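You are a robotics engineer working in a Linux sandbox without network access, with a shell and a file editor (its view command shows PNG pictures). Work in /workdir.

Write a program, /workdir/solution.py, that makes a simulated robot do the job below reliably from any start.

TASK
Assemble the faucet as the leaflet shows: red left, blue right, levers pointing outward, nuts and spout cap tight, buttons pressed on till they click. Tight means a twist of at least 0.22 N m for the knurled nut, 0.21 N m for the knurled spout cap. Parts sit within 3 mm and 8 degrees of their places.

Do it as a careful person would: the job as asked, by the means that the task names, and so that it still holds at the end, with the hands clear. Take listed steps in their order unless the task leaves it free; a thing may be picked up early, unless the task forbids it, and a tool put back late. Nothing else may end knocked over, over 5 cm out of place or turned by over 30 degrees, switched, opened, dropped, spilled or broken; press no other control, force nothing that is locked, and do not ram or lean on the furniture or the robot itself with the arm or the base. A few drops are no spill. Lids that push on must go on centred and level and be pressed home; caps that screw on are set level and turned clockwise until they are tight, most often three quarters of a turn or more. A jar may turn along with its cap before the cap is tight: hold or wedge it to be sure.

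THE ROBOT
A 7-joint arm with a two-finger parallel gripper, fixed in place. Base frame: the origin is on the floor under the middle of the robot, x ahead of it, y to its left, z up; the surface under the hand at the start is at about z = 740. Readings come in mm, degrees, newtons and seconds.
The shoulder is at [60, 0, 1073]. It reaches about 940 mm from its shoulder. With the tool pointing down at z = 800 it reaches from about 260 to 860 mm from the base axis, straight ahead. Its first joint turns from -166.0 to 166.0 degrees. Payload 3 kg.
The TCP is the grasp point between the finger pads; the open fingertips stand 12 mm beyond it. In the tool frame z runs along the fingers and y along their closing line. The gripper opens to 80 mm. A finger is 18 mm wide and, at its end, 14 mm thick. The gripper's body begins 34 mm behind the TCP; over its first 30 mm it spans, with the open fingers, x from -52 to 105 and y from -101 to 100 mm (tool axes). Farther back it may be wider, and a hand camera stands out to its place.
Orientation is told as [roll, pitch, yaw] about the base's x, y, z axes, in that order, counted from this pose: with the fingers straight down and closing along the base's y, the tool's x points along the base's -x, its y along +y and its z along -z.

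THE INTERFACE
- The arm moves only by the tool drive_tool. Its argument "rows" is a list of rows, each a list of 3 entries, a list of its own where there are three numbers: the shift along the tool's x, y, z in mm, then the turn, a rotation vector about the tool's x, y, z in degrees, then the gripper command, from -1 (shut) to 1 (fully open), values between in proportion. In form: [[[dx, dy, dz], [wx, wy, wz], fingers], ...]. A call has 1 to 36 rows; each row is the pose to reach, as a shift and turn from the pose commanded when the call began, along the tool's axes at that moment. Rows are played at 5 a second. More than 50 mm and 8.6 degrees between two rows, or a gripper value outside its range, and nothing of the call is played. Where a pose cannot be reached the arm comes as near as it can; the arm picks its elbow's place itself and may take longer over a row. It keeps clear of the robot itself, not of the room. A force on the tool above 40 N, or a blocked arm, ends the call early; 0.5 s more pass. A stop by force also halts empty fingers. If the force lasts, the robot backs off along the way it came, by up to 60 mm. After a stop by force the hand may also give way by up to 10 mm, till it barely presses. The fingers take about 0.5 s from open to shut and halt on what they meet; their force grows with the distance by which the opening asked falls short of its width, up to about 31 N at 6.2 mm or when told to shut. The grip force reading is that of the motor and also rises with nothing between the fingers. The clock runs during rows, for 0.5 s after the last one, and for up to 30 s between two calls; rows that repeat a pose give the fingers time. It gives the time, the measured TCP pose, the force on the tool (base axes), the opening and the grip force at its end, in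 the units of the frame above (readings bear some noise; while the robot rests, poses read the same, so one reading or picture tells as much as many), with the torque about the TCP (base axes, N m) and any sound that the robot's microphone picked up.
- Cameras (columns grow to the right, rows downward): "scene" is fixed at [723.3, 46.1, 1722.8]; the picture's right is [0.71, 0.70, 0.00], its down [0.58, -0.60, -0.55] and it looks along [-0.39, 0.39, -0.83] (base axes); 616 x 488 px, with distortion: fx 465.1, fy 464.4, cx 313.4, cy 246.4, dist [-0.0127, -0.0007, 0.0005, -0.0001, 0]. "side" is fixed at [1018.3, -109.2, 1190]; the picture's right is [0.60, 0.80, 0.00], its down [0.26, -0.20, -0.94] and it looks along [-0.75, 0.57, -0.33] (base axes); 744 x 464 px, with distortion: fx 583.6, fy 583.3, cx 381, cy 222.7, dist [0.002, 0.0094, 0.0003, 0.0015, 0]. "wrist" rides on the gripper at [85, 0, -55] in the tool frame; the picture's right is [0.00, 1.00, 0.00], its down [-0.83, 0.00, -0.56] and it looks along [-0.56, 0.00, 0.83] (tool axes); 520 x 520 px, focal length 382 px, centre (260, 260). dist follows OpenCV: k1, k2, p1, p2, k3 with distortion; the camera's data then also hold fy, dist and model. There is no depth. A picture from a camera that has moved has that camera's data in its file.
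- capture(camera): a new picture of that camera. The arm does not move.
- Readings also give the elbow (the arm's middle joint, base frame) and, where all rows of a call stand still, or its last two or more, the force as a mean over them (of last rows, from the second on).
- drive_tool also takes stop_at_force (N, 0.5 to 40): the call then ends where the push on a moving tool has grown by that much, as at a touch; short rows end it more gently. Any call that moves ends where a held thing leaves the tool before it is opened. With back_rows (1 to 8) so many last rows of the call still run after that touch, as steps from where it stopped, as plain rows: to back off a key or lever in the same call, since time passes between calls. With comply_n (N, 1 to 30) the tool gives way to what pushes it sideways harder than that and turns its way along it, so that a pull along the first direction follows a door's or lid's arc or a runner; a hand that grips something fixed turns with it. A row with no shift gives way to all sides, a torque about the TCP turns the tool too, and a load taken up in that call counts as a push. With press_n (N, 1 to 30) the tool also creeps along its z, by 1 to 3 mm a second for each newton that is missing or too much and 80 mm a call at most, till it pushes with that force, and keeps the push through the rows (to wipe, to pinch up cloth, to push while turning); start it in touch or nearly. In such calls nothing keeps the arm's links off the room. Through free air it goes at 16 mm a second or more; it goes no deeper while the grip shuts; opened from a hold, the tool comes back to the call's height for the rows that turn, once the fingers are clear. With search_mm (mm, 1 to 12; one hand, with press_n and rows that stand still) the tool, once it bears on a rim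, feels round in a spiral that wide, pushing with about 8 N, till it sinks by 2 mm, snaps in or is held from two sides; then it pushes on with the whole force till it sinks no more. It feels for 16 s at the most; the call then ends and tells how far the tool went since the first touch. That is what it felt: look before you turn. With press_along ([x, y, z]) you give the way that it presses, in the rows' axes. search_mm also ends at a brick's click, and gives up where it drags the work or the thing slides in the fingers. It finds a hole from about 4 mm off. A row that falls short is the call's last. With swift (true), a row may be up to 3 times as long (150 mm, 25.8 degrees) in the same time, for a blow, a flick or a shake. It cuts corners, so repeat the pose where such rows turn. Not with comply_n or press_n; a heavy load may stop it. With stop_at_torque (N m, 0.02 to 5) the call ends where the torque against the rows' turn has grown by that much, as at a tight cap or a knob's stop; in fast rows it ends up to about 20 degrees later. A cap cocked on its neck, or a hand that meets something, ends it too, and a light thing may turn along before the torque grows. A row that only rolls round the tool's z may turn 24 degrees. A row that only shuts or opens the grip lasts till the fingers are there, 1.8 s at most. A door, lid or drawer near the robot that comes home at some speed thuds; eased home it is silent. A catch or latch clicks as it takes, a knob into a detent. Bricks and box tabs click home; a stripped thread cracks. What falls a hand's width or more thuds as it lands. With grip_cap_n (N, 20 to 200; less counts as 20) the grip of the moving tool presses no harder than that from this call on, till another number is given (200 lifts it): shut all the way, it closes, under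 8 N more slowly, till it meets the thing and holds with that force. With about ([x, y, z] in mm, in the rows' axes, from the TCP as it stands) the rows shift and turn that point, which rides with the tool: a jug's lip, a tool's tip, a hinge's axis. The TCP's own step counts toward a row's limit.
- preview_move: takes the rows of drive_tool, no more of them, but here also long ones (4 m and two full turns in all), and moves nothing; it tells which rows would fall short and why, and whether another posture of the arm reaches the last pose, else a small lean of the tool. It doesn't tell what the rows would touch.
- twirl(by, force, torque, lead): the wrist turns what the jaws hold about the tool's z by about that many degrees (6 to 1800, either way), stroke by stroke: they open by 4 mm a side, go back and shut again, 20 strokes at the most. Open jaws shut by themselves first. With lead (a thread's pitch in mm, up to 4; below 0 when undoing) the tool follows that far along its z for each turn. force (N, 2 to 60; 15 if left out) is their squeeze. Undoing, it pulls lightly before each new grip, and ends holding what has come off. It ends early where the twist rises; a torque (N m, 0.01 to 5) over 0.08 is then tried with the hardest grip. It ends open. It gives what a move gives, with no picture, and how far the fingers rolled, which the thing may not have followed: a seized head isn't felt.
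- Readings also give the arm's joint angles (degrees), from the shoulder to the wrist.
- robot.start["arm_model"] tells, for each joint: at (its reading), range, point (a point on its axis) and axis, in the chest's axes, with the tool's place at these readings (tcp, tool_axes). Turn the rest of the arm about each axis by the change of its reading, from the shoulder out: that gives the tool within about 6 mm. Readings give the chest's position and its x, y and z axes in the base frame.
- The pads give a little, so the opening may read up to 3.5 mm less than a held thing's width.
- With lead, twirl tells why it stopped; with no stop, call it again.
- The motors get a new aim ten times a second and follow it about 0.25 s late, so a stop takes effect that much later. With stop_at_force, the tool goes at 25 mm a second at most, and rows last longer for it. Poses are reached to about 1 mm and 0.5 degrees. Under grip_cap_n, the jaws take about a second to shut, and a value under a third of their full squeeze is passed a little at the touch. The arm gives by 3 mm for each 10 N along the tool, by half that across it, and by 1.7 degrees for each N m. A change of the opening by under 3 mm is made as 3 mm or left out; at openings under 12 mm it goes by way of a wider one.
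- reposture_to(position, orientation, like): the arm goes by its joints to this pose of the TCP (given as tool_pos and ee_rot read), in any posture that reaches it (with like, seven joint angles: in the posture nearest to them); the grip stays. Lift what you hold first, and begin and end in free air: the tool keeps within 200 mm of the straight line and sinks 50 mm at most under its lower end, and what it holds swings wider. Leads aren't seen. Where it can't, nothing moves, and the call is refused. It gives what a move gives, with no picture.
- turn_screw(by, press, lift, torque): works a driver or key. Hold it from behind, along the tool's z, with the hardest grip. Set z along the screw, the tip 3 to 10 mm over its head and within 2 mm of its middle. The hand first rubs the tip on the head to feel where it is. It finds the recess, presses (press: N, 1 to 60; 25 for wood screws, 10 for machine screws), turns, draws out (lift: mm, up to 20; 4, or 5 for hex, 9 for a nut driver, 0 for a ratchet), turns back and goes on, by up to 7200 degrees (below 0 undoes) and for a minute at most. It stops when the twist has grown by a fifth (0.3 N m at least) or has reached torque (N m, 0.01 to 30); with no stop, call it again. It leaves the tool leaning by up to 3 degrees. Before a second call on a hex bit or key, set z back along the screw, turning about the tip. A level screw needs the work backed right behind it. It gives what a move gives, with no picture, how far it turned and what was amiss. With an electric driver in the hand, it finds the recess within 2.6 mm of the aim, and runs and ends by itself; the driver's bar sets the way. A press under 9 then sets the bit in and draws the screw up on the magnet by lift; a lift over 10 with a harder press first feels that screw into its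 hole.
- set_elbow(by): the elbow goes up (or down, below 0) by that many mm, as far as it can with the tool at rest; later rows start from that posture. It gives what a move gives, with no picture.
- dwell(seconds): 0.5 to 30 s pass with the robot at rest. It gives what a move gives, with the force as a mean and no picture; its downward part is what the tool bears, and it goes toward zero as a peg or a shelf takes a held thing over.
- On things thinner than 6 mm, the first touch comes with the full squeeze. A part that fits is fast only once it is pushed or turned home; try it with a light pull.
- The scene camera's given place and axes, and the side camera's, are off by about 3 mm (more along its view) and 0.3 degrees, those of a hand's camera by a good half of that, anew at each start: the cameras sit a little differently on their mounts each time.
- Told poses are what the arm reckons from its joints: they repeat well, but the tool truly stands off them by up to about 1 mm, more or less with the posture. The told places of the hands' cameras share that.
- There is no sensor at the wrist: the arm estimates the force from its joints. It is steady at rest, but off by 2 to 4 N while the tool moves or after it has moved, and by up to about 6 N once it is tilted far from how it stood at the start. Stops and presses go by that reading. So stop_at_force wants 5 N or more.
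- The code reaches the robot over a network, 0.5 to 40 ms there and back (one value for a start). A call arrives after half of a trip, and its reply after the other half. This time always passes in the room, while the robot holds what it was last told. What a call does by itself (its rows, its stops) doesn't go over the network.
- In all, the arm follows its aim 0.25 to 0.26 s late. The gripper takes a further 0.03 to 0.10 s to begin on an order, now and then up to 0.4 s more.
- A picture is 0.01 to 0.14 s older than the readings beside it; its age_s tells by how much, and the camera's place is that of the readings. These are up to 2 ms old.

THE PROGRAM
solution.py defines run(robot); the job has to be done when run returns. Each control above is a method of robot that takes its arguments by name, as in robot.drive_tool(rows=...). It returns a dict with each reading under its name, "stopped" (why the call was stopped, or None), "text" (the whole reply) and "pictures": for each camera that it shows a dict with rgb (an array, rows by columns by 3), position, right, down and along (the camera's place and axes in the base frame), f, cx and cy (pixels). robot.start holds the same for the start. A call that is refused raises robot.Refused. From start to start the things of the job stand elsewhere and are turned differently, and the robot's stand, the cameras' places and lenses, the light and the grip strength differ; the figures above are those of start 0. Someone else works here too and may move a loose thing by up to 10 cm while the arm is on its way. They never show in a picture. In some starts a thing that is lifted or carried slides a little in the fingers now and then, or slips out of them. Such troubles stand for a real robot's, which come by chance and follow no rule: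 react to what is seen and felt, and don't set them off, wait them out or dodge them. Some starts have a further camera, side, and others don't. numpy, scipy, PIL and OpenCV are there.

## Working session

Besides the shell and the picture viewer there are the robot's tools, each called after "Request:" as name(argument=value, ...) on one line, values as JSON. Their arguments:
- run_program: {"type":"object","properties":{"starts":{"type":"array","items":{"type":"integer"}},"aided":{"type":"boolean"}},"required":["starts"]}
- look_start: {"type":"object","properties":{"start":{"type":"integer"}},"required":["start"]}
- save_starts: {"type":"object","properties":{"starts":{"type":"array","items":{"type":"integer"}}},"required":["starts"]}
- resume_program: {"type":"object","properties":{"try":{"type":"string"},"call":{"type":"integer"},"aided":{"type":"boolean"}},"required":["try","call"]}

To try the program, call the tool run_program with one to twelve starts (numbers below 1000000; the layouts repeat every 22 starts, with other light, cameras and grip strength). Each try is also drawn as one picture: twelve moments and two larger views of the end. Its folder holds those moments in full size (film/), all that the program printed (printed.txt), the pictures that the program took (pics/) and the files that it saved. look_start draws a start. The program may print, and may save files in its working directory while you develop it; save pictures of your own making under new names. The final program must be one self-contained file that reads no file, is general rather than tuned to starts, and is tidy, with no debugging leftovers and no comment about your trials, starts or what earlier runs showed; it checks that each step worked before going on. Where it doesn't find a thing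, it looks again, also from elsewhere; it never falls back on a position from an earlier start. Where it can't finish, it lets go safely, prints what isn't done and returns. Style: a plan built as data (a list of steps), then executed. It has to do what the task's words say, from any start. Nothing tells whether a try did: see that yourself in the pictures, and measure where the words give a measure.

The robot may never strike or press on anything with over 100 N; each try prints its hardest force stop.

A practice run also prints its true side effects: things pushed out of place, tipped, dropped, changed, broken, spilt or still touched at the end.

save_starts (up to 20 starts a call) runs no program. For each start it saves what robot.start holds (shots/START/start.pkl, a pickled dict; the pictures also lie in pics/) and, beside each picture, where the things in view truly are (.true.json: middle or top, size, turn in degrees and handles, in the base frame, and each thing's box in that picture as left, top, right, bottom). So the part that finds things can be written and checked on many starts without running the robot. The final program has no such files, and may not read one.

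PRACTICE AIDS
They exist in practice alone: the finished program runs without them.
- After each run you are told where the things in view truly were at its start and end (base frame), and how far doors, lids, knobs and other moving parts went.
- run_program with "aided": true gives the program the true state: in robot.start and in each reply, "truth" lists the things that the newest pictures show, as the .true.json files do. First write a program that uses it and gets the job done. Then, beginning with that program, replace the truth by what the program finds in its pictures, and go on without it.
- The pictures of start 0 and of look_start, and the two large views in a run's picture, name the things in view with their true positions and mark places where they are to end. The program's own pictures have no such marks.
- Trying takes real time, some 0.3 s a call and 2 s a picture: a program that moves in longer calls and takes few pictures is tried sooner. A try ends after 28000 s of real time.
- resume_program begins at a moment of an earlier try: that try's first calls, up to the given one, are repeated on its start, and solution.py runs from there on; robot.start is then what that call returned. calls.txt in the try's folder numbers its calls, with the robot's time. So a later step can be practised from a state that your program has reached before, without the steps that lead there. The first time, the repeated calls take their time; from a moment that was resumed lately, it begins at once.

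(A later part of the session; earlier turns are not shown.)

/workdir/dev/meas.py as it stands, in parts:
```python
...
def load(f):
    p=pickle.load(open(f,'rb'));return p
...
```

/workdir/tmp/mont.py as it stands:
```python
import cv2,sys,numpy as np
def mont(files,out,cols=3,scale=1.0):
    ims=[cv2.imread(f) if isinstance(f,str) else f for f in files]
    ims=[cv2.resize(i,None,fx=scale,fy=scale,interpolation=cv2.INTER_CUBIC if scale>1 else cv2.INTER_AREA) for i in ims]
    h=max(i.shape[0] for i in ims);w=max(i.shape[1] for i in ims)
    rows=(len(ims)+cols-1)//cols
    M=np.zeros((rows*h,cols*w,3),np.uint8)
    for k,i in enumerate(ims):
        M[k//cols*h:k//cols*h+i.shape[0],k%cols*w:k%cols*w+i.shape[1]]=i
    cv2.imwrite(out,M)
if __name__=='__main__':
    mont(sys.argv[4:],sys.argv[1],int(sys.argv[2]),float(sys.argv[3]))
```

```bash
cd /workdir && cat dev/lib0.py dev/meas.py dev/efit.py
```

```text
import numpy as np, cv2, pickle, time
from scipy.spatial.transform import Rotation as Rot
R0=np.diag([-1.,1.,-1.])
def ori(yaw,pitch=0,roll=0): return Rot.from_euler('xyz',[roll,pitch,yaw],degrees=True).as_matrix()@R0
def rpy(R): return Rot.from_matrix(R@R0.T).as_euler('xyz',degrees=True)
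class Arm:
    def __init__(s,robot):
        s.r=robot; s.last=robot.start; s.g=1.0; s.n=0
    @property
    def p(s): return np.array(s.last['tool_pos'],float)
    @property
    def R(s):
        a=s.last['ee_rot']; return ori(a[2],a[1],a[0])
    def take(s,res,show=False):
        s.last=res
        if show or res['stopped']: print(res['text'].replace('\n',' | '))
        return res
    def go(s,p=None,R=None,g=None,step=40,turn=8,show=False,hold=1,**kw):
        p=s.p if p is None else np.array(p,float); R=s.R if R is None else R
        if g is not None: s.g=g
        while True:
            d=s.R.T@(p-s.p); w=Rot.from_matrix(s.R.T@R).as_rotvec(degrees=True)
            n=max(1,int(np.ceil(np.linalg.norm(d)/step)),int(np.ceil(np.linalg.norm(w)/turn)))
            m=min(n,34)
            rows=[[(d*k/n).tolist(),(w*k/n).tolist(),s.g] for k in range(1,m+1)]
            rows+=[rows[-1]]*hold
            res=s.take(s.r.drive_tool(rows=rows,**kw),show)
            if m==n or res['stopped']: return res
    def snap(s,name,cam='wrist'):
        res=s.r.capture(camera=cam)
        pic=dict(res['pictures'][cam]); pic['tool_pos']=s.p; pic['R']=s.R; pic['truth']=res.get('truth'); pic['opening']=s.last['opening']
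        pickle.dump(pic,open(f'{name}.pkl','wb'))
        cv2.imwrite(f'{name}.png',pic['rgb'][...,::-1])
        return pic
    def view(s,target,dist,yaw,elev):
        """camera looks at target from dist, heading yaw, looking down by elev"""
        R=ori(yaw,(elev-55.8))
        along=R@np.array([-0.5624,0,0.8268])
        cam=np.array(target)-dist*along
        return cam-R@np.array([85,0,-55.]),R
def brief(tag,r):
    x={k:v for k,v in r.items() if k not in('text','pictures','truth','stopped','clock','tool_pos','ee_rot','force','torque','opening','grip_force','joint angles','elbow','chest position','chest axes','mean force',"joints allow a turn about the tool's z of")}
    x={k:v for k,v in x.items() if not k.startswith("stopped")};print(tag,r["clock"],r["tool_pos"],r["ee_rot"],"F",r["force"],"T",r["torque"],"op",r["opening"],r["grip_force"],(r["stopped"] or "")[:70],x or "")
class Arm2(Arm):
    def take(s,res,show=False):
        s.last=res
        if show or res['stopped']: brief(show,res)
        return res
    def exact(s,p,R=None,**kw):
        R=s.R if R is None else R
        s.go(p,R,hold=2,**kw)
        for i in range(3):
            if np.linalg.norm(s.p-p)<0.3 and np.degrees(Rot.from_matrix(s.R.T@R).magnitude())<0.2: break
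            s.go(p,R,hold=1)
    def grip(s,w,show=False,**kw):
        s.g=max(-1,min(1,w/40-1));return s.take(s.r.drive_tool(rows=[[[0,0,0],[0,0,0],s.g]]*3,**kw),show)
    def down(s,d,f=8,show='down',step=3):
        n=max(1,int(np.ceil(abs(d)/step)));v=s.R.T@[0,0,-d]
        return s.take(s.r.drive_tool(rows=[[(v*k/n).tolist(),[0,0,0],s.g] for k in range(1,n+1)],stop_at_force=f),show)
    def pick(s,x,y,z,yaw,w,H=960):
        s.go([s.p[0],s.p[1],H]);s.go([x,y,H],ori(yaw),g=min(1,w/40-1));s.exact([x,y,z+25],ori(yaw));s.exact([x,y,z],ori(yaw));s.grip(0,'grip');s.go([x,y,H],show='lifted')
    def truth(s,name,near,cam='scene'):
        t=s.r.capture(camera=cam)['truth']
        t=t['things'] if isinstance(t,dict) else t
        t=[o for o in t if name in o['name']]
        t.sort(key=lambda o:np.linalg.norm(np.array(o['centre'][:2])-near[:2]))
        print('   truth',[(o['name'],o['centre'],o['yaw'],o['tilt'],o['foot_top_z']) for o in t[:1]])
def spin(a,C,ang,step=4,dz=0,show='spin',**kw):
    n=int(np.ceil(abs(ang)/step));rows=[]
    for k in range(1,n+1):
        Q=Rot.from_euler('z',ang*k/n,degrees=True).as_matrix()
        p=C+Q@(a.p-C)+[0,0,dz*k/n]
        rows.append([(a.R.T@(p-a.p)).tolist(),(a.R.T@[0,0,ang*k/n]).tolist(),a.g])
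    return a.take(a.r.drive_tool(rows=rows,**kw),show)
import sys,numpy;numpy.set_printoptions(suppress=True,precision=2,linewidth=200);sys.path.insert(0,'/workdir/dev');sys.path.insert(0,'/workdir/tmp')
from lib0 import *
from mont import mont
from scipy.optimize import least_squares
def load(f):
    p=pickle.load(open(f,'rb'));return p
def cam(p,corr=np.zeros(6)):
    C=p['R']@np.array([[0,1,0],[-0.82708,0,-0.56208],[-0.56208,0,0.82708]]).T
    return p['tool_pos']+p['R']@[85,0,-55]+C@corr[:3],C@Rot.from_rotvec(corr[3:],degrees=True).as_matrix()
def proj(p,P,corr=np.zeros(6)):
    o,C=cam(p,corr);d=(np.asarray(P,float)-o)@C
    return np.stack([p['cx']+p['f']*d[...,0]/d[...,2],p['cy']+p['f']*d[...,1]/d[...,2]],-1)
def rect(p,O,U,V,ru,rv,s,corr=np.zeros(6),grid=10):
    us=np.arange(ru[0],ru[1],1/s);vs=np.arange(rv[1],rv[0],-1/s)
    A,B=np.meshgrid(us,vs);P=np.array(O)+A[...,None]*np.array(U)+B[...,None]*np.array(V)
    uv=proj(p,P,corr).astype(np.float32)
    im=cv2.remap(p['rgb'][...,::-1].copy(),uv[...,0],uv[...,1],cv2.INTER_CUBIC)
    im=(255*(im/255.)**0.7).astype(np.uint8)
    if grid:
        o=im.copy()
        for u in range(int(np.ceil(ru[0]/grid))*grid,int(ru[1]),grid):
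            x=int(round((u-ru[0])*s));cv2.line(o,(x,0),(x,im.shape[0]),(0,255,0),1);cv2.putText(im,str(u),(x+2,10),0,0.35,(255,255,255));cv2.putText(o,str(u),(x+2,10),0,0.35,(255,255,255))
        for v in range(int(np.ceil(rv[0]/grid))*grid,int(rv[1]),grid):
            y=int(round((rv[1]-v)*s));cv2.line(o,(0,y),(im.shape[1],y),(0,255,0),1);cv2.putText(im,str(v),(0,y-2),0,0.35,(255,255,255));cv2.putText(o,str(v),(0,y-2),0,0.35,(255,255,255))
        im=cv2.addWeighted(im,0.7,o,0.3,0)
    return im
def dot(p,P,col):
    u,v=proj(p,P);im=p['rgb'].astype(float)
    if not(20<u<500 and 20<v<500):return None
    u0,v0=int(u)-30,int(v)-30
    if u0<0 or v0<0: return None
    w=im[v0:v0+60,u0:u0+60]
    sc=(w[...,0]-w[...,1]*1.0)/(w.sum(-1)+10) if col=='r' else (w[...,2]-w[...,0])/(w.sum(-1)+10)
    m=(sc>(0.3 if col=='r' else 0.15)).astype(np.uint8)
    n,l,st,c=cv2.connectedComponentsWithStats(m)
    if n<2:return None
    k=1+np.argmin(np.linalg.norm(c[1:]-30,axis=1)-np.sqrt(st[1:,4]))
    M=cv2.dilate((l==k).astype(np.uint8),np.ones((5,5)))>0
    ring=(cv2.dilate(M.astype(np.uint8),np.ones((3,3)))>0)&~M
    ch=w[...,1] if col=='r' else w[...,0]
    fg=np.median(ch[l==k]);bg=np.median(ch[ring])
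    a=np.clip((bg-ch)/(bg-fg)*1.6-0.3,0,1)*M
    yy,xx=np.mgrid[:w.shape[0],:w.shape[1]]
    return np.array([u0+(a*xx).sum()/a.sum(),v0+(a*yy).sum()/a.sum()]),a.sum()
if __name__=='__main__':
    R='/workdir/runs/005_start0/'
    ps=[load(R+f'deck{k}.pkl') for k in range(12)]+[load(R+f'near{k}.pkl') for k in range(5)]
    p=ps[0];C=np.array([p['right'],p['down'],p['along']]).T
    for p in ps[:0]: print(p['R'].T@(np.array(p['position'])-p['tool_pos']),(p['R'].T@np.array([p['right'],p['down'],p['along']]).T).T.round(4).tolist())
    D=np.array([[150,503,808],[352,503,808.]])
    obs=[]
    for i,p in enumerate(ps):
        for j,c in enumerate('rb'):
            r=dot(p,D[j],c)
            if r is not None and r[1]>60 and (i,j) not in((3,0),(14,0),(11,0)): obs.append((i,j,r[0]))
    def f(x): return np.concatenate([proj(ps[i],x[6+3*j:9+3*j],x[:6])-uv for i,j,uv in obs]+[x[:3]/2*0.3,x[3:6]/0.2*0.3])
    s=least_squares(f,np.r_[np.zeros(6),D.ravel()],loss='soft_l1',f_scale=0.5)
    print(s.x.round(2));print([(i,j,r.round(1).tolist()) for (i,j,uv),r in zip(obs,s.fun.reshape(-1,2))])
    print(np.sqrt(np.diag(np.linalg.inv(s.jac.T@s.jac))).round(2)*0.3)
    np.save('/workdir/tmp/corr0.npy',s.x[:6])
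from meas import *
from scipy.ndimage import map_coordinates
c0=np.load('/workdir/tmp/corr0.npy')
def circ(c,r,n=60,a0=0,a1=360):
    a=np.radians(np.linspace(a0,a1,n,endpoint=False));return np.array(c)+r*np.stack([np.cos(a),np.sin(a),0*a],-1),np.stack([-np.sin(a),np.cos(a),0*a],-1)
def seg(a,b,n=10):
    a=np.array(a,float);b=np.array(b,float);t=(np.arange(n)+1)/(n+1);return a+t[:,None]*(b-a),np.tile((b-a)/np.linalg.norm(b-a),(n,1))
def cat(l): return np.vstack([a for a,b in l]),np.vstack([b for a,b in l])
def fit(ps,model,x0,rs=(5,3,2,1.5,1.5)):
    x=np.array(x0,float)
    for r in rs:
        obs=[]
        for p in ps:
            if 'sm' not in p: p['sm']=cv2.GaussianBlur(p['rgb'].astype(np.float32),(0,0),0.7)
            P,T=model(x,p);uv=proj(p,P,c0);t=proj(p,P+0.1*T,c0)-uv;t/=np.linalg.norm(t,axis=1)[:,None];n=t[:,::-1]*[1,-1]
            s=np.arange(-r-.5,r+.51,0.25);q=(uv[:,None]+s[None,:,None]*n[:,None]).astype(np.float32)
            v=np.stack([map_coordinates(p['sm'][...,k],[q[...,1],q[...,0]],order=3,prefilter=False) for k in range(3)],-1)
            g=np.linalg.norm(v[:,4:]-v[:,:-4],axis=-1);k=g.argmax(1);w=g.max(1);ok=(k>0)&(k<g.shape[1]-1)&(w>4)
            obs.append((uv+s[k+2][:,None]*n,n,ok*np.minimum(w/15,1)))
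        f=lambda x:np.concatenate([((proj(p,model(x,p)[0],c0)-e)*n).sum(1)*w for p,(e,n,w) in zip(ps,obs)]+[(x-x0)*0.01])
        s=least_squares(f,x,loss='cauchy',f_scale=0.4);x=s.x
    return x,round(float(np.mean((np.abs(s.fun[:-len(x)])<0.5)&(np.concatenate([o[2] for o in obs])>0))),2)
def side(p,c,r,z0,z1,n=10):
    o,_=cam(p,c0);d=(o-c)[:2];L=np.linalg.norm(d);d/=L;out=[]
    for sg in(1,-1):
        e=d*r/L+sg*np.array([-d[1],d[0]])*np.sqrt(1-(r/L)**2)
        out.append(seg([*(c[:2]+r*e),z0],[*(c[:2]+r*e),z1],n))
    return cat(out)
def sq(c,h,yaw):
    a=np.radians(yaw+45+90*np.arange(5));V=np.array(c)+h*2**.5*np.stack([np.cos(a),np.sin(a),0*a],-1)
    return cat([seg(V[i],V[i+1],8) for i in range(4)])
def L(*n): return [load('/workdir/runs/'+('004' if k[0]=='_' else '005')+'_start0/'+k.lstrip('_')+'.pkl') for k in n]
C=lambda x,p:circ(x[:3],x[3])
```

View /workdir/start0/pics/000_scene.png

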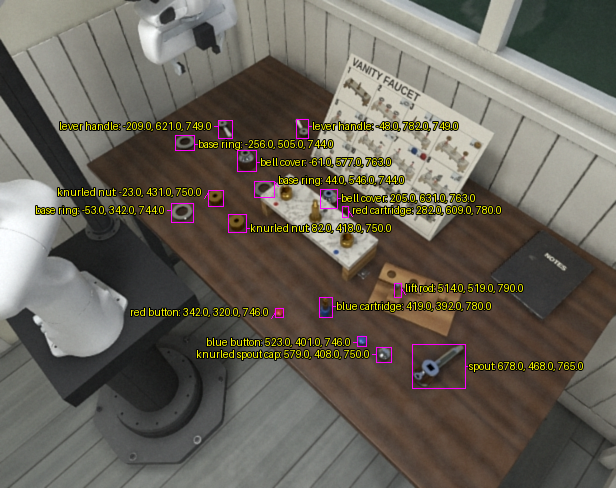

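```bash
cd /workdir && cat solution.py && ls runs/004_start0 runs/005_start0 runs/006_start0 runs/010_start0 && ls shots/0 shots/0/pics && python3 -c "
import json
d=json.load(open('shots/0/pics/000_scene.true.json')) if True else 0
t=d['things'] if isinstance(d,dict) else d
for o in t: print(o)
"
```

```text
import numpy as np, cv2, pickle, time
from scipy.spatial.transform import Rotation as Rot
R0=np.diag([-1.,1.,-1.])
def ori(yaw,pitch=0,roll=0): return Rot.from_euler('xyz',[roll,pitch,yaw],degrees=True).as_matrix()@R0
def rpy(R): return Rot.from_matrix(R@R0.T).as_euler('xyz',degrees=True)
class Arm:
    def __init__(s,robot):
        s.r=robot; s.last=robot.start; s.g=1.0; s.n=0
    @property
    def p(s): return np.array(s.last['tool_pos'],float)
    @property
    def R(s):
        a=s.last['ee_rot']; return ori(a[2],a[1],a[0])
    def take(s,res,show=False):
        s.last=res
        if show or res['stopped']: print(res['text'].replace('\n',' | '))
        return res
    def go(s,p=None,R=None,g=None,step=40,turn=8,show=False,hold=1,**kw):
        p=s.p if p is None else np.array(p,float); R=s.R if R is None else R
        if g is not None: s.g=g
        while True:
            d=s.R.T@(p-s.p); w=Rot.from_matrix(s.R.T@R).as_rotvec(degrees=True)
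            n=max(1,int(np.ceil(np.linalg.norm(d)/step)),int(np.ceil(np.linalg.norm(w)/turn)))
            m=min(n,34)
            rows=[[(d*k/n).tolist(),(w*k/n).tolist(),s.g] for k in range(1,m+1)]
            rows+=[rows[-1]]*hold
            res=s.take(s.r.drive_tool(rows=rows,**kw),show)
            if m==n or res['stopped']: return res
    def snap(s,name,cam='wrist'):
        res=s.r.capture(camera=cam)
        pic=dict(res['pictures'][cam]); pic['tool_pos']=s.p; pic['R']=s.R; pic['truth']=res.get('truth'); pic['opening']=s.last['opening']
        pickle.dump(pic,open(f'{name}.pkl','wb'))
        cv2.imwrite(f'{name}.png',pic['rgb'][...,::-1])
        return pic
    def view(s,target,dist,yaw,elev):
        """camera looks at target from dist, heading yaw, looking down by elev"""
        R=ori(yaw,(elev-55.8))
        along=R@np.array([-0.5624,0,0.8268])
        cam=np.array(target)-dist*along
        return cam-R@np.array([85,0,-55.]),R
def brief(tag,r):
    x={k:v for k,v in r.items() if k not in('text','pictures','truth','stopped','clock','tool_pos','ee_rot','force','torque','opening','grip_force','joint angles','elbow','chest position','chest axes','mean force',"joints allow a turn about the tool's z of")}
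    x={k:v for k,v in x.items() if not k.startswith("stopped")};print(tag,r["clock"],r["tool_pos"],r["ee_rot"],"F",r["force"],"T",r["torque"],"op",r["opening"],r["grip_force"],(r["stopped"] or "")[:70],x or "")
class Arm2(Arm):
    def take(s,res,show=False):
        s.last=res
        if show or res['stopped']: brief(show,res)
        return res
    def exact(s,p,R=None,**kw):
        R=s.R if R is None else R
        s.go(p,R,hold=2,**kw)
        for i in range(3):
            if np.linalg.norm(s.p-p)<0.3 and np.degrees(Rot.from_matrix(s.R.T@R).magnitude())<0.2: break
            s.go(p,R,hold=1)
    def grip(s,w,show=False,**kw):
        s.g=max(-1,min(1,w/40-1));return s.take(s.r.drive_tool(rows=[[[0,0,0],[0,0,0],s.g]]*3,**kw),show)
    def down(s,d,f=8,show='down',step=3):
        n=max(1,int(np.ceil(abs(d)/step)));v=s.R.T@[0,0,-d]
        return s.take(s.r.drive_tool(rows=[[(v*k/n).tolist(),[0,0,0],s.g] for k in range(1,n+1)],stop_at_force=f),show)
    def pick(s,x,y,z,yaw,w,H=960):
        s.go([s.p[0],s.p[1],H]);s.go([x,y,H],ori(yaw),g=min(1,w/40-1));s.exact([x,y,z+25],ori(yaw));s.exact([x,y,z],ori(yaw));s.grip(0,'grip');s.go([x,y,H],show='lifted')
    def truth(s,name,near,cam='scene'):
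        t=s.r.capture(camera=cam)['truth']
        t=t['things'] if isinstance(t,dict) else t
        t=[o for o in t if name in o['name']]
        t.sort(key=lambda o:np.linalg.norm(np.array(o['centre'][:2])-near[:2]))
        print('   truth',[(o['name'],o['centre'],o['yaw'],o['tilt'],o['foot_top_z']) for o in t[:1]])
def spin(a,C,ang,step=4,dz=0,show='spin',**kw):
    n=int(np.ceil(abs(ang)/step));rows=[]
    for k in range(1,n+1):
        Q=Rot.from_euler('z',ang*k/n,degrees=True).as_matrix()
        p=C+Q@(a.p-C)+[0,0,dz*k/n]
        rows.append([(a.R.T@(p-a.p)).tolist(),(a.R.T@[0,0,ang*k/n]).tolist(),a.g])
    return a.take(a.r.drive_tool(rows=rows,**kw),show)
def run(robot):
    a=Arm2(robot);a.g=0
    C=np.array([250.2,534.9,812]);Lv=C+[-102,0,0];Rv=C+[102,0,0]
    F=Rot.from_euler('ZYX',[78.27,18.55,0],degrees=True).as_matrix();O=np.array([671.66,437.95,790.21])
    G=np.array([31,0,-11.])
    R=F@R0;P=O+F@G
    a.go([P[0],P[1],960],R,g=0);a.exact(P+F[:,2]*40,R);a.snap('spa');a.exact(P,R);a.grip(0,'grip');a.snap('sp0');a.go(P+[0,0,200]);a.snap('sp1');a.truth('spout',P)
    a.go([C[0],C[1],1000],ori(170));R=ori(-90);F=R@R0
    a.go([C[0],C[1],1000],R,show='hover')
    T=C+[0,0,55]+F@G
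    a.exact(T+[0,0,65],R,show='exact');a.snap('sp2');a.truth('spout',C);a.down(70);a.snap('sp3');a.snap('sp3s','side');a.truth('spout',C);a.grip(35);a.go(a.p+[0,0,70]);a.snap('sp4');a.truth('spout',C)
    a.go([250,450,1000],ori(170));a.go([250,450,1000],ori(90))
    rng=np.random.default_rng(0)
    # accuracy with the commanded pose tracked
    cp,cR=a.p,a.R
    def to(p,R,n,hold,tag):
        nonlocal cp,cR
        d=cR.T@(p-cp);w=Rot.from_matrix(cR.T@R).as_rotvec(degrees=True)
        rows=[[(d*k/n).tolist(),(w*k/n).tolist(),0] for k in range(1,n+1)];rows+=[rows[-1]]*hold
        a.take(robot.drive_tool(rows=rows));cp,cR=p,R
        print(tag,(a.p-p).round(1),Rot.from_matrix(a.R@R.T).as_rotvec(degrees=True).round(1),a.last['force'])
    for k in range(4):
        p=np.array([250,500,1000.])+rng.uniform(-80,80,3)*[1,1,0.3];R=ori(rng.uniform(60,120))
        to(p,R,9,0,'big');to(p,R,1,3,' wait');e=a.p-p
        to(p-e,R,1,1,' corr %s'%e.round(1));print('   left',(a.p-p).round(1))
        for j in range(1,4): to(p-e-[0,0,8*j],R,3,0,'  down');print('   left',(a.p-p).round(1))
runs/004_start0:
bell.pkl
bell.png
btn.pkl
btn.png
calls.txt
cap.pkl
cap.png
cart.pkl
cart.png
deck0.pkl
deck0.png
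deck1.pkl
deck1.png
deck2.pkl
deck2.png
film
film.png
leaf00.pkl
leaf00.png
leaf01.pkl
leaf01.png
leaf10.pkl
leaf10.png
leaf11.pkl
leaf11.png
lever.pkl
lever.png
nut.pkl
nut.png
over.pkl
over.png
pics
printed.txt
ring.pkl
ring.png
rod.pkl
rod.png
solution.py
spout.pkl
spout.png

runs/005_start0:
bell0.pkl
bell0.png
bell1.pkl
bell1.png
btn0.pkl
btn0.png
calls.txt
cap0.pkl
cap0.png
cap1.pkl
cap1.png
cart0.pkl
cart0.png
cart1.pkl
cart1.png
cart2.pkl
cart2.png
deck0.pkl
deck0.png
deck1.pkl
deck1.png
deck10.pkl
deck10.png
deck11.pkl
deck11.png
deck2.pkl
deck2.png
deck3.pkl
deck3.png
deck4.pkl
deck4.png
deck5.pkl
deck5.png
deck6.pkl
deck6.png
deck7.pkl
deck7.png
deck8.pkl
deck8.png
deck9.pkl
deck9.png
film
film.png
fing0.pkl
fing0.png
fing1.pkl
fing1.png
hand0.pkl
hand0.png
hand1.pkl
hand1.png
hand2.pkl
hand2.png
hand4.pkl
hand4.png
hand5.pkl
hand5.png
lever0.pkl
lever0.png
lever1.pkl
lever1.png
near0.pkl
near0.png
near1.pkl
near1.png
near2.pkl
near2.png
near3.pkl
near3.png
near4.pkl
near4.png
nut0.pkl
nut0.png
pics
printed.txt
ring0.pkl
ring0.png
rod0.pkl
rod0.png
rod1.pkl
rod1.png
solution.py
spout0.pkl
spout0.png
spout1.pkl
spout1.png
spout2.pkl
spout2.png
spout3.pkl
spout3.png

runs/006_start0:
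calls.txt
cart0.pkl
cart0.png
cart1.pkl
cart1.png
cart2.pkl
cart2.png
film
film.png
nut0.pkl
nut0.png
nut1.pkl
nut1.png
nut1s.pkl
nut1s.png
pics
printed.txt
ring0.pkl
ring0.png
ring0b.pkl
ring0b.png
ring0c.pkl
ring0c.png
ring1.pkl
ring1.png
ring1b.pkl
ring1b.png
ring1c.pkl
ring1c.png
ring2.pkl
ring2.png
ring2b.pkl
ring2b.png
ring2c.pkl
ring2c.png
solution.py

runs/010_start0:
calls.txt
film
film.png
pics
printed.txt
solution.py
sp0.pkl
sp0.png
sp1.pkl
sp1.png
sp2.pkl
sp2.png
sp3.pkl
sp3.png
sp3s.pkl
sp3s.png
sp4.pkl
sp4.png
spa.pkl
spa.png
shots/0:
pics
start.pkl

shots/0/pics:
000_scene.json
000_scene.png
000_scene.true.json
000_side.json
000_side.png
000_side.true.json
000_wrist.json
000_wrist.png
000_wrist.true.json
{'name': 'base ring', 'centre': [44.0, 546.0, 744.0], 'size': [54.0, 54.0, 9.0], 'yaw': -155.0, 'tilt': 0, 'foot_top_z': [740.0, 749.0], 'box': [254, 181, 274, 197]}
{'name': 'base ring', 'centre': [-256.0, 505.0, 744.0], 'size': [54.0, 54.0, 9.0], 'yaw': -137.0, 'tilt': 0, 'foot_top_z': [740.0, 749.0], 'box': [175, 135, 194, 150]}
{'name': 'base ring', 'centre': [-53.0, 342.0, 744.0], 'size': [54.0, 54.0, 9.0], 'yaw': 155.0, 'tilt': 0, 'foot_top_z': [740.0, 749.0], 'box': [171, 203, 193, 222]}
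{'name': 'red cartridge', 'centre': [282.0, 609.0, 780.0], 'size': [20.0, 30.0, 80.0], 'yaw': 83.0, 'tilt': 0, 'foot_top_z': [740.0, 820.0], 'box': [342, 206, 348, 217]}
{'name': 'bell cover', 'centre': [205.0, 631.0, 763.0], 'size': [49.0, 49.0, 47.0], 'yaw': 21.0, 'tilt': 0, 'foot_top_z': [740.0, 787.0], 'box': [320, 189, 337, 208]}
{'name': 'lever handle', 'centre': [-48.0, 782.0, 749.0], 'size': [72.0, 27.0, 18.0], 'yaw': 156.0, 'tilt': 0, 'foot_top_z': [740.0, 758.0], 'box': [296, 119, 308, 138]}
{'name': 'blue cartridge', 'centre': [419.0, 392.0, 780.0], 'size': [20.0, 30.0, 80.0], 'yaw': 164.0, 'tilt': 0, 'foot_top_z': [740.0, 820.0], 'box': [319, 297, 332, 317]}
{'name': 'bell cover', 'centre': [-61.0, 577.0, 763.0], 'size': [49.0, 49.0, 47.0], 'yaw': -72.0, 'tilt': 0, 'foot_top_z': [740.0, 787.0], 'box': [237, 150, 256, 171]}
{'name': 'lever handle', 'centre': [-209.0, 621.0, 749.0], 'size': [72.0, 27.0, 18.0], 'yaw': -16.0, 'tilt': 0, 'foot_top_z': [740.0, 758.0], 'box': [218, 120, 232, 138]}
{'name': 'spout', 'centre': [678.0, 468.0, 765.0], 'size': [41.0, 159.0, 64.0], 'yaw': 168.0, 'tilt': 19, 'foot_top_z': [709.0, 821.0], 'box': [412, 344, 465, 388]}
{'name': 'lift rod', 'centre': [514.0, 519.0, 790.0], 'size': [14.0, 14.0, 88.0], 'yaw': 19.0, 'tilt': 2, 'foot_top_z': [746.0, 834.0], 'box': [394, 283, 401, 297]}
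{'name': 'knurled nut', 'centre': [82.0, 418.0, 750.0], 'size': [41.0, 41.0, 20.0], 'yaw': -52.0, 'tilt': 0, 'foot_top_z': [740.0, 760.0], 'box': [228, 214, 246, 232]}
{'name': 'red button', 'centre': [342.0, 320.0, 746.0], 'size': [19.0, 19.0, 12.0], 'yaw': -151.0, 'tilt': 0, 'foot_top_z': [740.0, 752.0], 'box': [275, 308, 283, 317]}
{'name': 'knurled nut', 'centre': [-23.0, 431.0, 750.0], 'size': [41.0, 41.0, 20.0], 'yaw': -47.0, 'tilt': 0, 'foot_top_z': [740.0, 760.0], 'box': [208, 190, 223, 206]}
{'name': 'blue button', 'centre': [523.0, 401.0, 746.0], 'size': [19.0, 19.0, 12.0], 'yaw': 30.0, 'tilt': 0, 'foot_top_z': [740.0, 752.0], 'box': [357, 336, 366, 346]}
{'name': 'knurled spout cap', 'centre': [579.0, 408.0, 750.0], 'size': [30.0, 30.0, 20.0], 'yaw': 14.0, 'tilt': 0, 'foot_top_z': [740.0, 760.0], 'box': [376, 347, 391, 362]}
```

```bash
cd /workdir && cat tmp/mont.py && python3 -c "
import sys;sys.path.insert(0,'tmp')
from mont import mont
R='runs/004_start0/'
mont([R+k+'.png' for k in ['over','deck0','bell','cart','lever','nut','ring','rod','spout','cap','btn','leaf00']],'tmp/a.png',4,0.7)
"
```

```text
import cv2,sys,numpy as np
def mont(files,out,cols=3,scale=1.0):
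    ims=[cv2.imread(f) if isinstance(f,str) else f for f in files]
    ims=[cv2.resize(i,None,fx=scale,fy=scale,interpolation=cv2.INTER_CUBIC if scale>1 else cv2.INTER_AREA) for i in ims]
    h=max(i.shape[0] for i in ims);w=max(i.shape[1] for i in ims)
    rows=(len(ims)+cols-1)//cols
    M=np.zeros((rows*h,cols*w,3),np.uint8)
    for k,i in enumerate(ims):
        M[k//cols*h:k//cols*h+i.shape[0],k%cols*w:k%cols*w+i.shape[1]]=i
    cv2.imwrite(out,M)
if __name__=='__main__':
    mont(sys.argv[4:],sys.argv[1],int(sys.argv[2]),float(sys.argv[3]))
```

View /workdir/tmp/a.png

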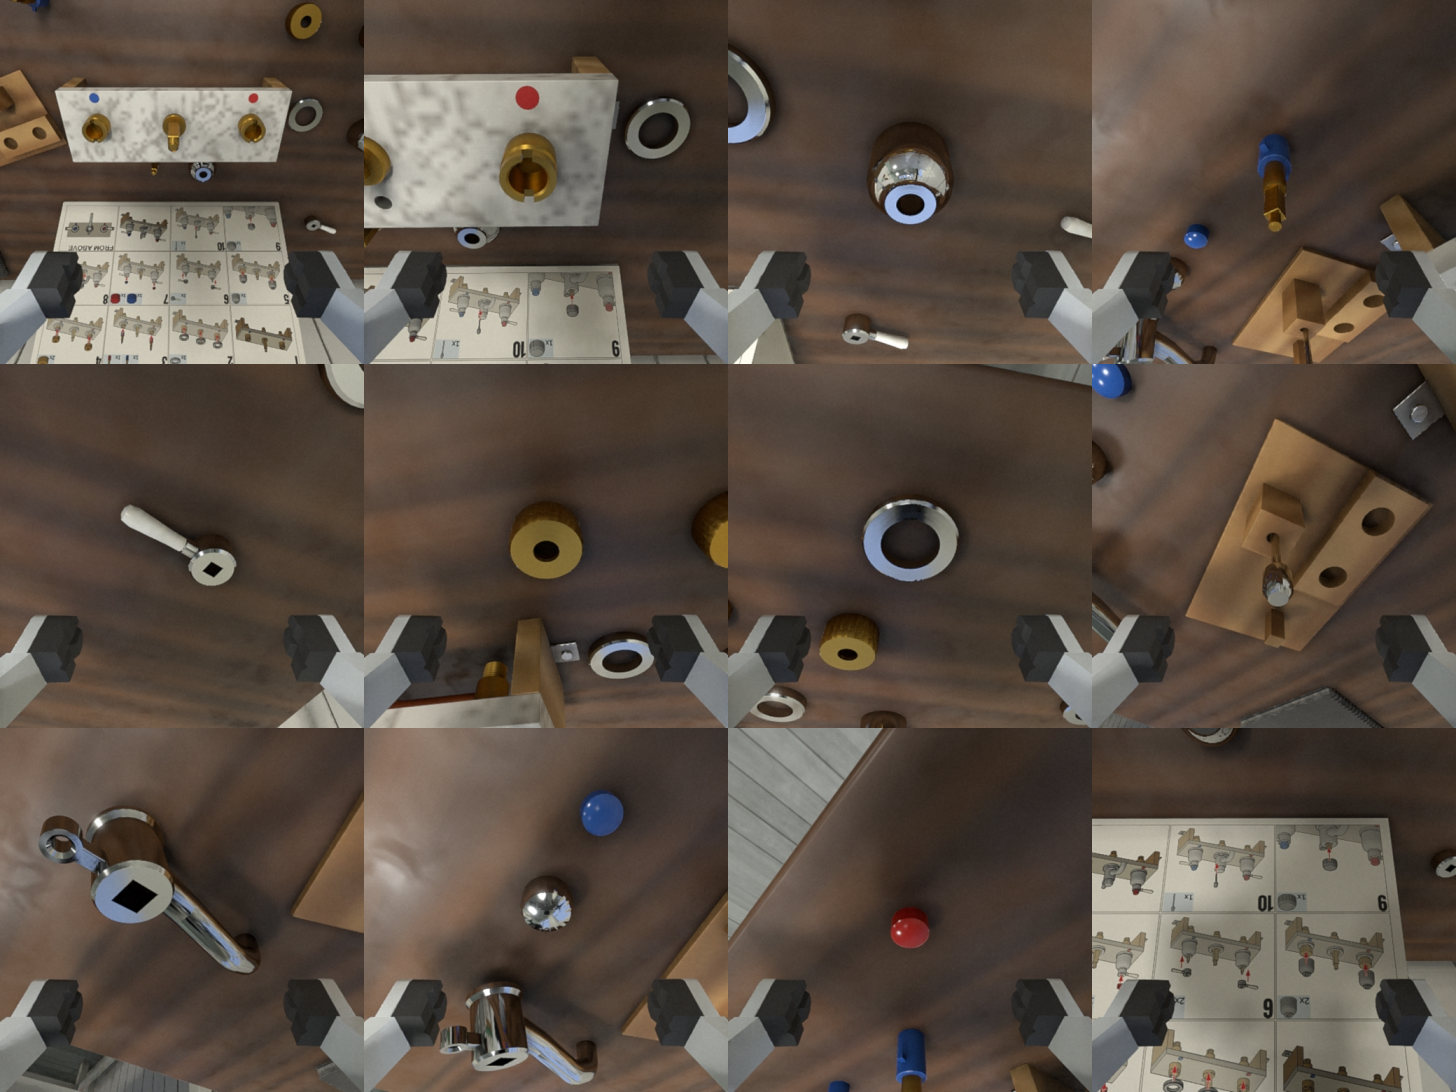

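```bash
cd /workdir && python3 -c "
import sys;sys.path.insert(0,'tmp')
from mont import mont
mont([f'shots/{k}/pics/000_scene.png' for k in [1,2,3,5,7,9,12,14,17,23,30,38]],'tmp/a.png',4,0.6)
"; cat tmp/lay2.py; python3 -c "
import pickle
s=pickle.load(open('/workdir/shots/0/start.pkl','rb'))
print({k:v for k,v in s.items() if k not in('pictures','text')})
print({k:(v if k!='rgb' else v.shape) for k,v in s['pictures']['wrist'].items()})
"
```

```text
import json,pickle,glob,numpy as np,cv2,sys
sys.path.insert(0,'tmp')
from mont import mont
def proj(c,P):
    d=P-np.array(c['position'])
    x=d@np.array(c['right']);y=d@np.array(c['down']);z=d@np.array(c['along'])
    u=x/z;v=y/z
    if 'dist' in c:
        k1,k2,p1,p2,k3=c['dist'];r2=u*u+v*v;s=1+k1*r2+k2*r2*r2+k3*r2**3
        u,v=u*s+2*p1*u*v+p2*(r2+2*u*u),v*s+p1*(r2+2*v*v)+2*p2*u*v
    return np.stack([c['cx']+c['f']*u,c['cy']+c.get('fy',c['f'])*v],-1)
ims=[]
for s in range(22):
    st=pickle.load(open(f'shots/{s}/start.pkl','rb'))
    T={}
    for c in ['scene','wrist','side']:
        t=json.load(open(f'shots/{s}/pics/000_{c}.true.json'))['things']
        for o in t: T[(o['name'],tuple(o['centre']))]=o
    r=[np.hypot(*o['centre'][:2]) for o in T.values()]
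    print(s,'r %.0f %.0f'%(min(r),max(r)),[(o['name'],o['tilt'],o['foot_top_z'][0]) for o in T.values() if (o['tilt']>0 or o['foot_top_z'][0]!=740)])
    X,Y=np.meshgrid(np.arange(-600,1200,3.),np.arange(1100,-1100,-3.))
    uv=proj(st['pictures']['scene'],np.stack([X,Y,X*0+740],-1)).astype(np.float32)
    im=cv2.remap(st['pictures']['scene']['rgb'][...,::-1].copy(),uv[...,0],uv[...,1],cv2.INTER_LINEAR)
    for o in T.values():
        cv2.circle(im,(int((o['centre'][0]+600)/3),int((1100-o['centre'][1])/3)),3,(0,255,0),-1)
    for R in(260,860): cv2.circle(im,(200,367),R//3,(255,255,0),1)
    cv2.putText(im,str(s),(10,40),0,1.2,(0,0,255),2)
    ims.append(im)
mont(ims[:12],'tmp/a.png',4,0.75)
mont(ims[12:],'tmp/b.png',4,0.75)
{'stopped': None, 'clock': 0.0, 'tool_pos': [-26.0, 481.6, 1150.9], 'ee_rot': [0.1, 0.1, 0.0], 'force': [0.0, 0.0, 0.0], 'torque': [0.0, 0.0, 0.0], 'opening': 80.0, 'grip_force': 0.1, 'joint angles': [42.6, -21.4, 50.5, 120.5, 17.1, 74.1, 86.3], 'elbow': [-32.0, 2.0, 1385.9], 'chest position': [0.0, 0.0, 1073.0], 'chest axes': [[1.0, -0.0002, 0.0], [0.0002, 1.0, 0.0], [0.0, 0.0, 1.0]], 'arm_model': {'at': [42.65, -21.43, 50.51, 120.47, 17.13, 74.15, 86.33], 'range': [[-164.0, 164.0], [-99.0, 99.0], [-164.0, 164.0], [6.0, 174.0], [-164.0, 164.0], [-33.0, 179.0], [-209.0, 119.0]], 'point': [[60.0, 0.0, 0.0], [60.0, 0.0, 0.0], [-24.9, -78.2, 294.2], [-32.1, 1.7, 313.3], [-31.5, 393.4, 284.8], [-31.5, 393.4, 284.8], [-26.0, 481.4, 178.0]], 'axis': [[0.0, 0.0, 1.0], [-0.6775, 0.7355, 0.0], [-0.2687, -0.2475, 0.9309], [-0.9593, -0.0189, -0.2819], [0.061, 0.9604, -0.2719], [-0.998, 0.0638, 0.0015], [-0.0014, 0.0015, -1.0]], 'slides': [False, False, False, False, False, False, False], 'tcp': [-26.1, 481.6, 78.0], 'tool_axes': [[-1.0, -0.0001, 0.0014], [-0.0001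, 1.0, 0.0015], [-0.0014, 0.0015, -1.0]]}}
{'position': array([-111.9,  481.5, 1205.8]), 'right': array([-3.0e-04,  1.0e+00,  1.3e-03]), 'down': array([ 8.268e-01, -5.000e-04,  5.624e-01]), 'along': array([ 0.5624,  0.0013, -0.8268]), 'f': 382.1, 'cx': 260.0, 'cy': 260.0, 'age_s': 0.036, 'rgb': (520, 520, 3)}
```

View /workdir/tmp/a.png

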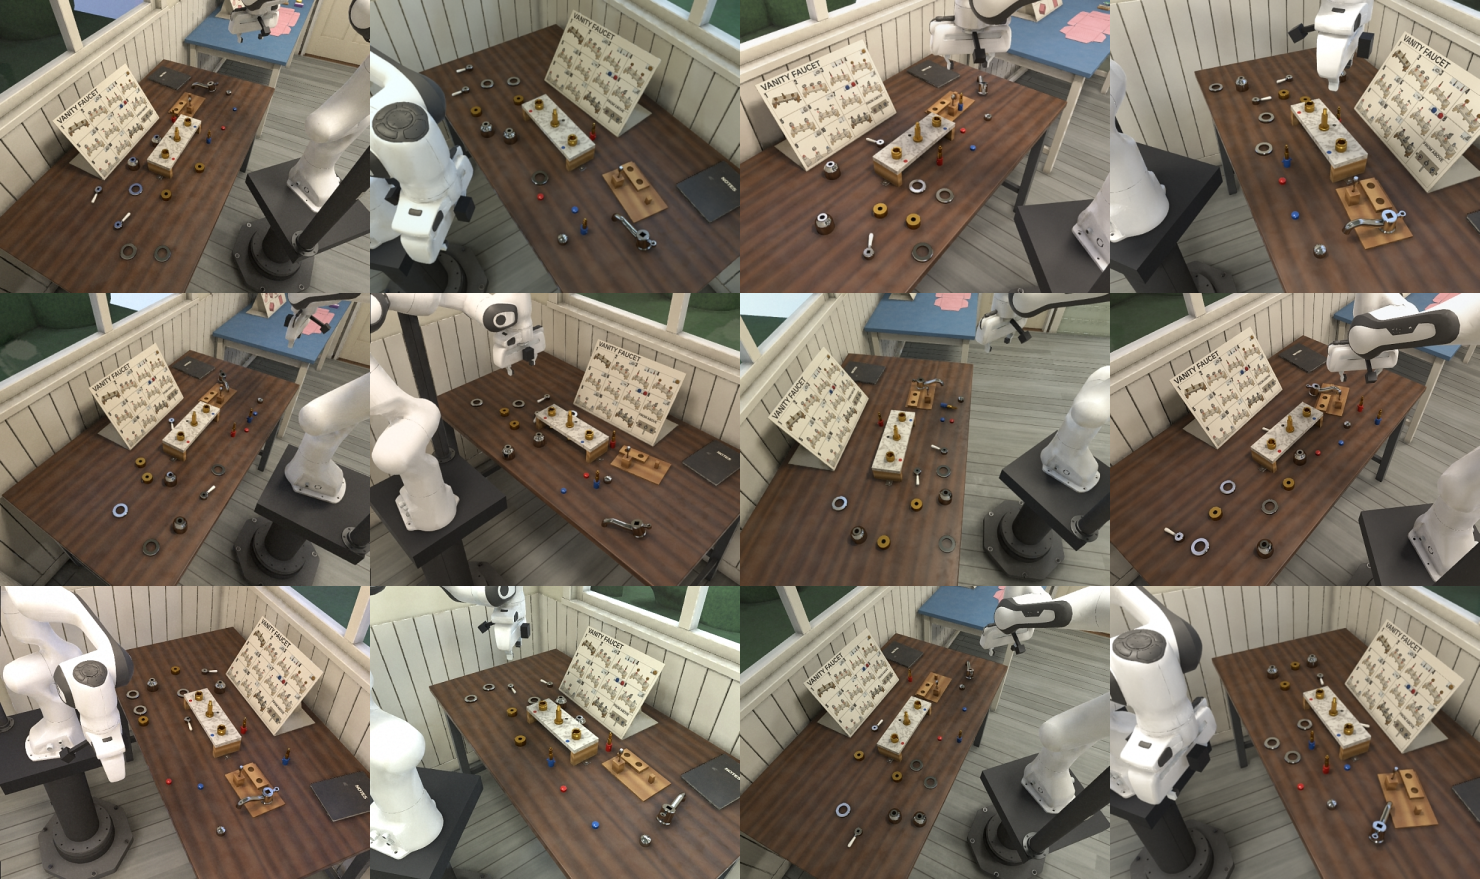

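```bash
cd /workdir && cut -c1-330 runs/010_start0/printed.txt | head -80; grep -h -i "preview" runs/*/printed.txt | head -5 | cut -c1-600; grep -l preview runs/*/solution.py; sed -n 1,12p runs/010_start0/calls.txt | cut -c1-250
```

```text
grip 476.6 [658.9, 463.2, 847.9] [-0.4, 17.7, 78.9] F [0.2, 0.6, -0.2] T [-0.03, 0.0, 0.0] op 0.0 24.1  
   truth [('spout', [678.0, 468.0, 765.0], 168.0, 19, [709.0, 821.0])]
hover 484.2 [251.0, 534.6, 1000.1] [0.0, 0.1, -89.9] F [-0.3, 0.7, -0.8] T [-0.04, -0.02, -0.09] op 0.0 24.3  
exact 485.7 [249.4, 503.6, 921.3] [0.0, 0.1, -90.0] F [0.9, 1.4, 0.7] T [-0.07, 0.03, -0.03] op 0.0 23.9  
   truth [('knurled spout cap', [579.0, 408.0, 750.0], 14.0, 0, [740.0, 760.0])]
down 493.8 [250.5, 503.4, 851.0] [0.0, -0.4, -90.0] F [0.5, 1.1, 0.7] T [-0.18, 0.02, 0.03] op 0.0 24.2  
   truth [('knurled spout cap', [579.0, 408.0, 750.0], 14.0, 0, [740.0, 760.0])]
   truth [('knurled spout cap', [579.0, 408.0, 750.0], 14.0, 0, [740.0, 760.0])]
big [ 0.3 -0.1  0.4] [ 0.1 -0.3 -0.2] [-0.5, 0.8, 0.3]
 wait [ 0.1 -0.2  0.5] [ 0.1 -0.3  0. ] [-0.5, 0.7, 0.6]
 corr [ 0.1 -0.2  0.5] [ 0.2 -0.3  1.1] [ 0.1 -0.3  0. ] [-0.4, 0.6, 0.8]
   left [ 0.1 -0.2  0.5]
  down [ 0.4 -0.4  0.7] [ 0.1 -0.3  0. ] [0.5, 1.1, 1.6]
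   left [ 0.3 -0.3 -7.9]
  down [ 0.2 -0.4  0.3] [ 0.1 -0.3  0. ] [0.2, 1.0, 1.8]
   left [  0.1  -0.3 -16.3]
  down [ 0.2 -0.   0.9] [ 0.1 -0.3 -0.1] [-0.5, 0.3, 2.1]
   left [  0.1   0.1 -23.7]
big [-0.8 -0.2  0.5] [-0.4 -0.3 -0.1] [-0.3, 1.0, -0.2]
 wait [-0.5 -0.5  0.3] [-0.3 -0.3 -0.3] [-0.4, 1.0, -0.2]
 corr [-0.5 -0.5  0.3] [-0.4 -0.6  0.6] [-0.3 -0.3 -0.3] [-0.6, 1.1, 0.0]
   left [ 0.1 -0.   0.3]
  down [-0.1  0.   0.7] [-0.3 -0.3 -0.3] [-0.3, 1.4, 1.4]
   left [ 0.4  0.6 -7.6]
  down [-0.4 -0.3  0.3] [-0.4 -0.3 -0.3] [0.0, 1.6, 1.4]
   left [  0.1   0.3 -16. ]
  down [-0.3 -0.3  0.6] [-0.3 -0.3 -0.3] [-0.4, 1.2, 1.0]
   left [  0.2   0.3 -23.7]
big [-0.3 -0.7  0.4] [-0.2 -0.1 -0.1] [0.0, 0.3, -0.8]
 wait [-0.3 -0.4  0.2] [-0.2 -0.1  0. ] [0.4, 0.3, -0.7]
 corr [-0.3 -0.4  0.2] [-0.6 -0.8  0.5] [-0.2 -0.1  0. ] [0.2, 0.5, -0.5]
   left [-0.3 -0.4  0.2]
  down [-0.6 -0.5  0.1] [-0.2 -0.1  0. ] [-0.6, 0.5, 0.9]
   left [-0.3 -0.1 -8.2]
  down [-0.1 -0.5 -0.1] [-0.2 -0.1  0. ] [-0.6, -0.4, 0.6]
   left [  0.2  -0.1 -16.4]
  down [-0.2 -0.3 -0.1] [-0.2 -0.1  0. ] [-0.2, -0.5, 0.8]
   left [  0.1   0.1 -24.4]
big [-0.2 -0.7  0.9] [ 0.2 -0.2 -0.2] [-0.8, 1.8, 0.2]
 wait [-0.2 -0.4  0.9] [ 0.  -0.2 -0.2] [-0.9, 1.9, -0.2]
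 corr [-0.2 -0.4  0.9] [-0.6 -0.6  1. ] [ 0.  -0.2 -0.2] [-1.0, 1.5, 0.5]
   left [-0.4 -0.3  0.1]
  down [-0.5 -0.4  0.8] [ 0.  -0.2 -0.2] [-0.8, 0.4, 1.3]
   left [-0.3 -0.1 -8.1]
  down [-0.2 -0.   1. ] [ 0.  -0.2 -0.2] [-0.8, -0.5, 0.7]
   left [  0.    0.3 -15.9]
  down [-0.8 -0.   0.1] [ 0.1 -0.1 -0.2] [-0.9, -0.1, 1.8]
   left [ -0.6   0.3 -24.8]
1 1.8 s drive_tool
2 6.0 s drive_tool
3 7.9 s drive_tool
4 8.8 s drive_tool
5 9.7 s drive_tool
6 10.6 s drive_tool
7 11.8 s drive_tool
8 12.7 s drive_tool
9 13.6 s drive_tool
10 14.5 s drive_tool
11 15.8 s drive_tool
12 17.8 s drive_tool
```

```bash
cd /workdir && df -h . | tail -1 && ls runs/010_start0/pics | head -12 && tail -32 runs/010_start0/calls.txt | head -12 && cat runs/010_start0/pics/$(ls runs/010_start0/pics | grep json | sed -n 5p) | head -c 600; python3 - <<'E'
import pickle,numpy as np
for k in range(0,40,3):
    s=pickle.load(open(f'shots/{k}/start.pkl','rb'))
    print(k,s['chest position'],s['arm_model']['point'][1],s['tool_pos'],s['ee_rot'],s['joint angles'],s['pictures']['wrist']['f'],list(s['pictures']))
E
```

```text
/dev/vda        252G  1.8G   80G   3% /
410_wrist.json
410_wrist.png
416_wrist.json
416_wrist.png
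422_wrist.json
422_wrist.png
424_wrist.json
424_wrist.png
425_scene.json
425_scene.png
432_wrist.json
432_wrist.png
387 493.9 s capture
388 493.9 s capture
389 495.2 s drive_tool
390 496.3 s drive_tool
391 496.3 s capture
392 496.4 s capture
393 499.7 s drive_tool
394 502.4 s drive_tool
395 504.7 s drive_tool
396 506.1 s drive_tool
397 507.0 s drive_tool
398 508.1 s drive_tool
{"position": [723.3, 46.1, 1722.8], "right": [0.7144, 0.6998, 0.0], "down": [0.5842, -0.5964, -0.5506], "along": [-0.3853, 0.3933, -0.8348], "f": 465.1, "cx": 313.4, "cy": 246.4, "fy": 464.4, "dist": [-0.0127, -0.0007, 0.0005, -0.0001, 0], "model": "radial", "age_s": 0.07}0 [0.0, 0.0, 1073.0] [60.0, 0.0, 0.0] [-26.0, 481.6, 1150.9] [0.1, 0.1, 0.0] [42.6, -21.4, 50.5, 120.5, 17.1, 74.1, 86.3] 382.1 ['scene', 'wrist', 'side']
3 [-0.1, 0.1, 1073.1] [60.0, 0.0, 0.0] [368.9, 351.1, 1100.3] [0.0, 0.0, 0.0] [46.9, -15.0, 1.6, 130.7, 0.5, 64.3, 48.2] 382.1 ['scene', 'wrist', 'side']
6 [0.2, 0.1, 1072.9] [60.0, 0.0, 0.0] [369.6, -205.4, 1069.2] [0.1, 0.0, -0.1] [-27.2, -31.4, -5.9, 149.6, -3.4, 61.8, -30.6] 382.1 ['scene', 'wrist', 'side']
9 [-0.0, -0.0, 1072.9] [60.0, 0.0, 0.0] [-21.6, 463.3, 1068.3] [0.1, 0.0, 0.0] [37.2, -25.5, 57.9, 132.5, 24.0, 63.6, 81.2] 382.1 ['scene', 'wrist', 'side']
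12 [0.1, 0.1, 1073.1] [60.0, 0.0, 0.0] [397.3, 102.6, 1120.9] [0.0, 0.0, 0.1] [15.1, -37.2, 1.6, 146.2, 1.0, 71.0, 15.9] 382.1 ['scene', 'wrist', 'side']
15 [-0.0, -0.2, 1072.9] [60.0, 0.0, 0.0] [392.2, 43.1, 1124.6] [0.1, -0.1, 0.1] [9.6, -40.9, -1.9, 148.1, -1.2, 72.7, 8.5] 382.1 ['scene', 'wrist', 'side']
18 [0.2, 0.0, 1072.8] [60.0, 0.0, 0.0] [230.7, -324.4, 1108.2] [0.0, 0.0, 0.0] [-61.3, -34.1, -0.7, 145.8, -0.5, 68.3, -61.8] 382.1 ['scene', 'wrist', 'side']
21 [-0.0, 0.1, 1073.0] [60.0, 0.0, 0.0] [371.6, 192.5, 1124.2] [0.0, 0.0, 0.0] [28.4, -34.6, 2.8, 143.8, 1.7, 70.8, 30.2] 382.1 ['scene', 'wrist', 'side']
24 [-0.1, -0.0, 1073.1] [60.0, 0.0, 0.0] [490.1, 189.8, 1119.4] [0.0, -0.1, 0.0] [22.6, -15.4, 1.2, 128.2, 0.3, 67.1, 23.6] 382.1 ['scene', 'wrist', 'side']
27 [0.2, 0.1, 1072.9] [60.0, 0.0, 0.0] [88.8, 428.3, 1125.5] [0.1, -0.2, 0.1] [70.3, -23.6, 14.1, 134.2, 5.8, 68.7, 81.0] 382.1 ['scene', 'wrist', 'side']
30 [-0.0, 0.0, 1072.9] [60.0, 0.0, 0.0] [465.6, 40.8, 1076.9] [0.1, 0.0, -0.1] [4.7, -24.7, 1.0, 143.2, 0.5, 61.6, 5.4] 382.1 ['scene', 'wrist', 'side']
33 [0.1, 0.0, 1073.0] [60.0, 0.0, 0.0] [407.8, -161.8, 1144.3] [0.0, 0.1, 0.0] [-22.8, -31.6, -1.9, 138.7, -1.0, 73.0, -24.1] 382.1 ['scene', 'wrist', 'side']
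36 [-0.0, -0.0, 1072.9] [60.0, 0.0, 0.0] [393.6, 283.5, 1091.9] [0.0, 0.0, 0.0] [39.2, -19.9, 1.1, 136.7, 0.4, 63.2, 40.0] 382.1 ['scene', 'wrist', 'side']
39 [-0.1, -0.0, 1073.0] [60.0, 0.0, 0.0] [296.8, -383.8, 1107.6] [0.1, 0.0, 0.0] [-2.6, -29.1, -49.0, 131.8, -23.0, 69.9, -39.5] 382.1 ['scene', 'wrist', 'side']
```

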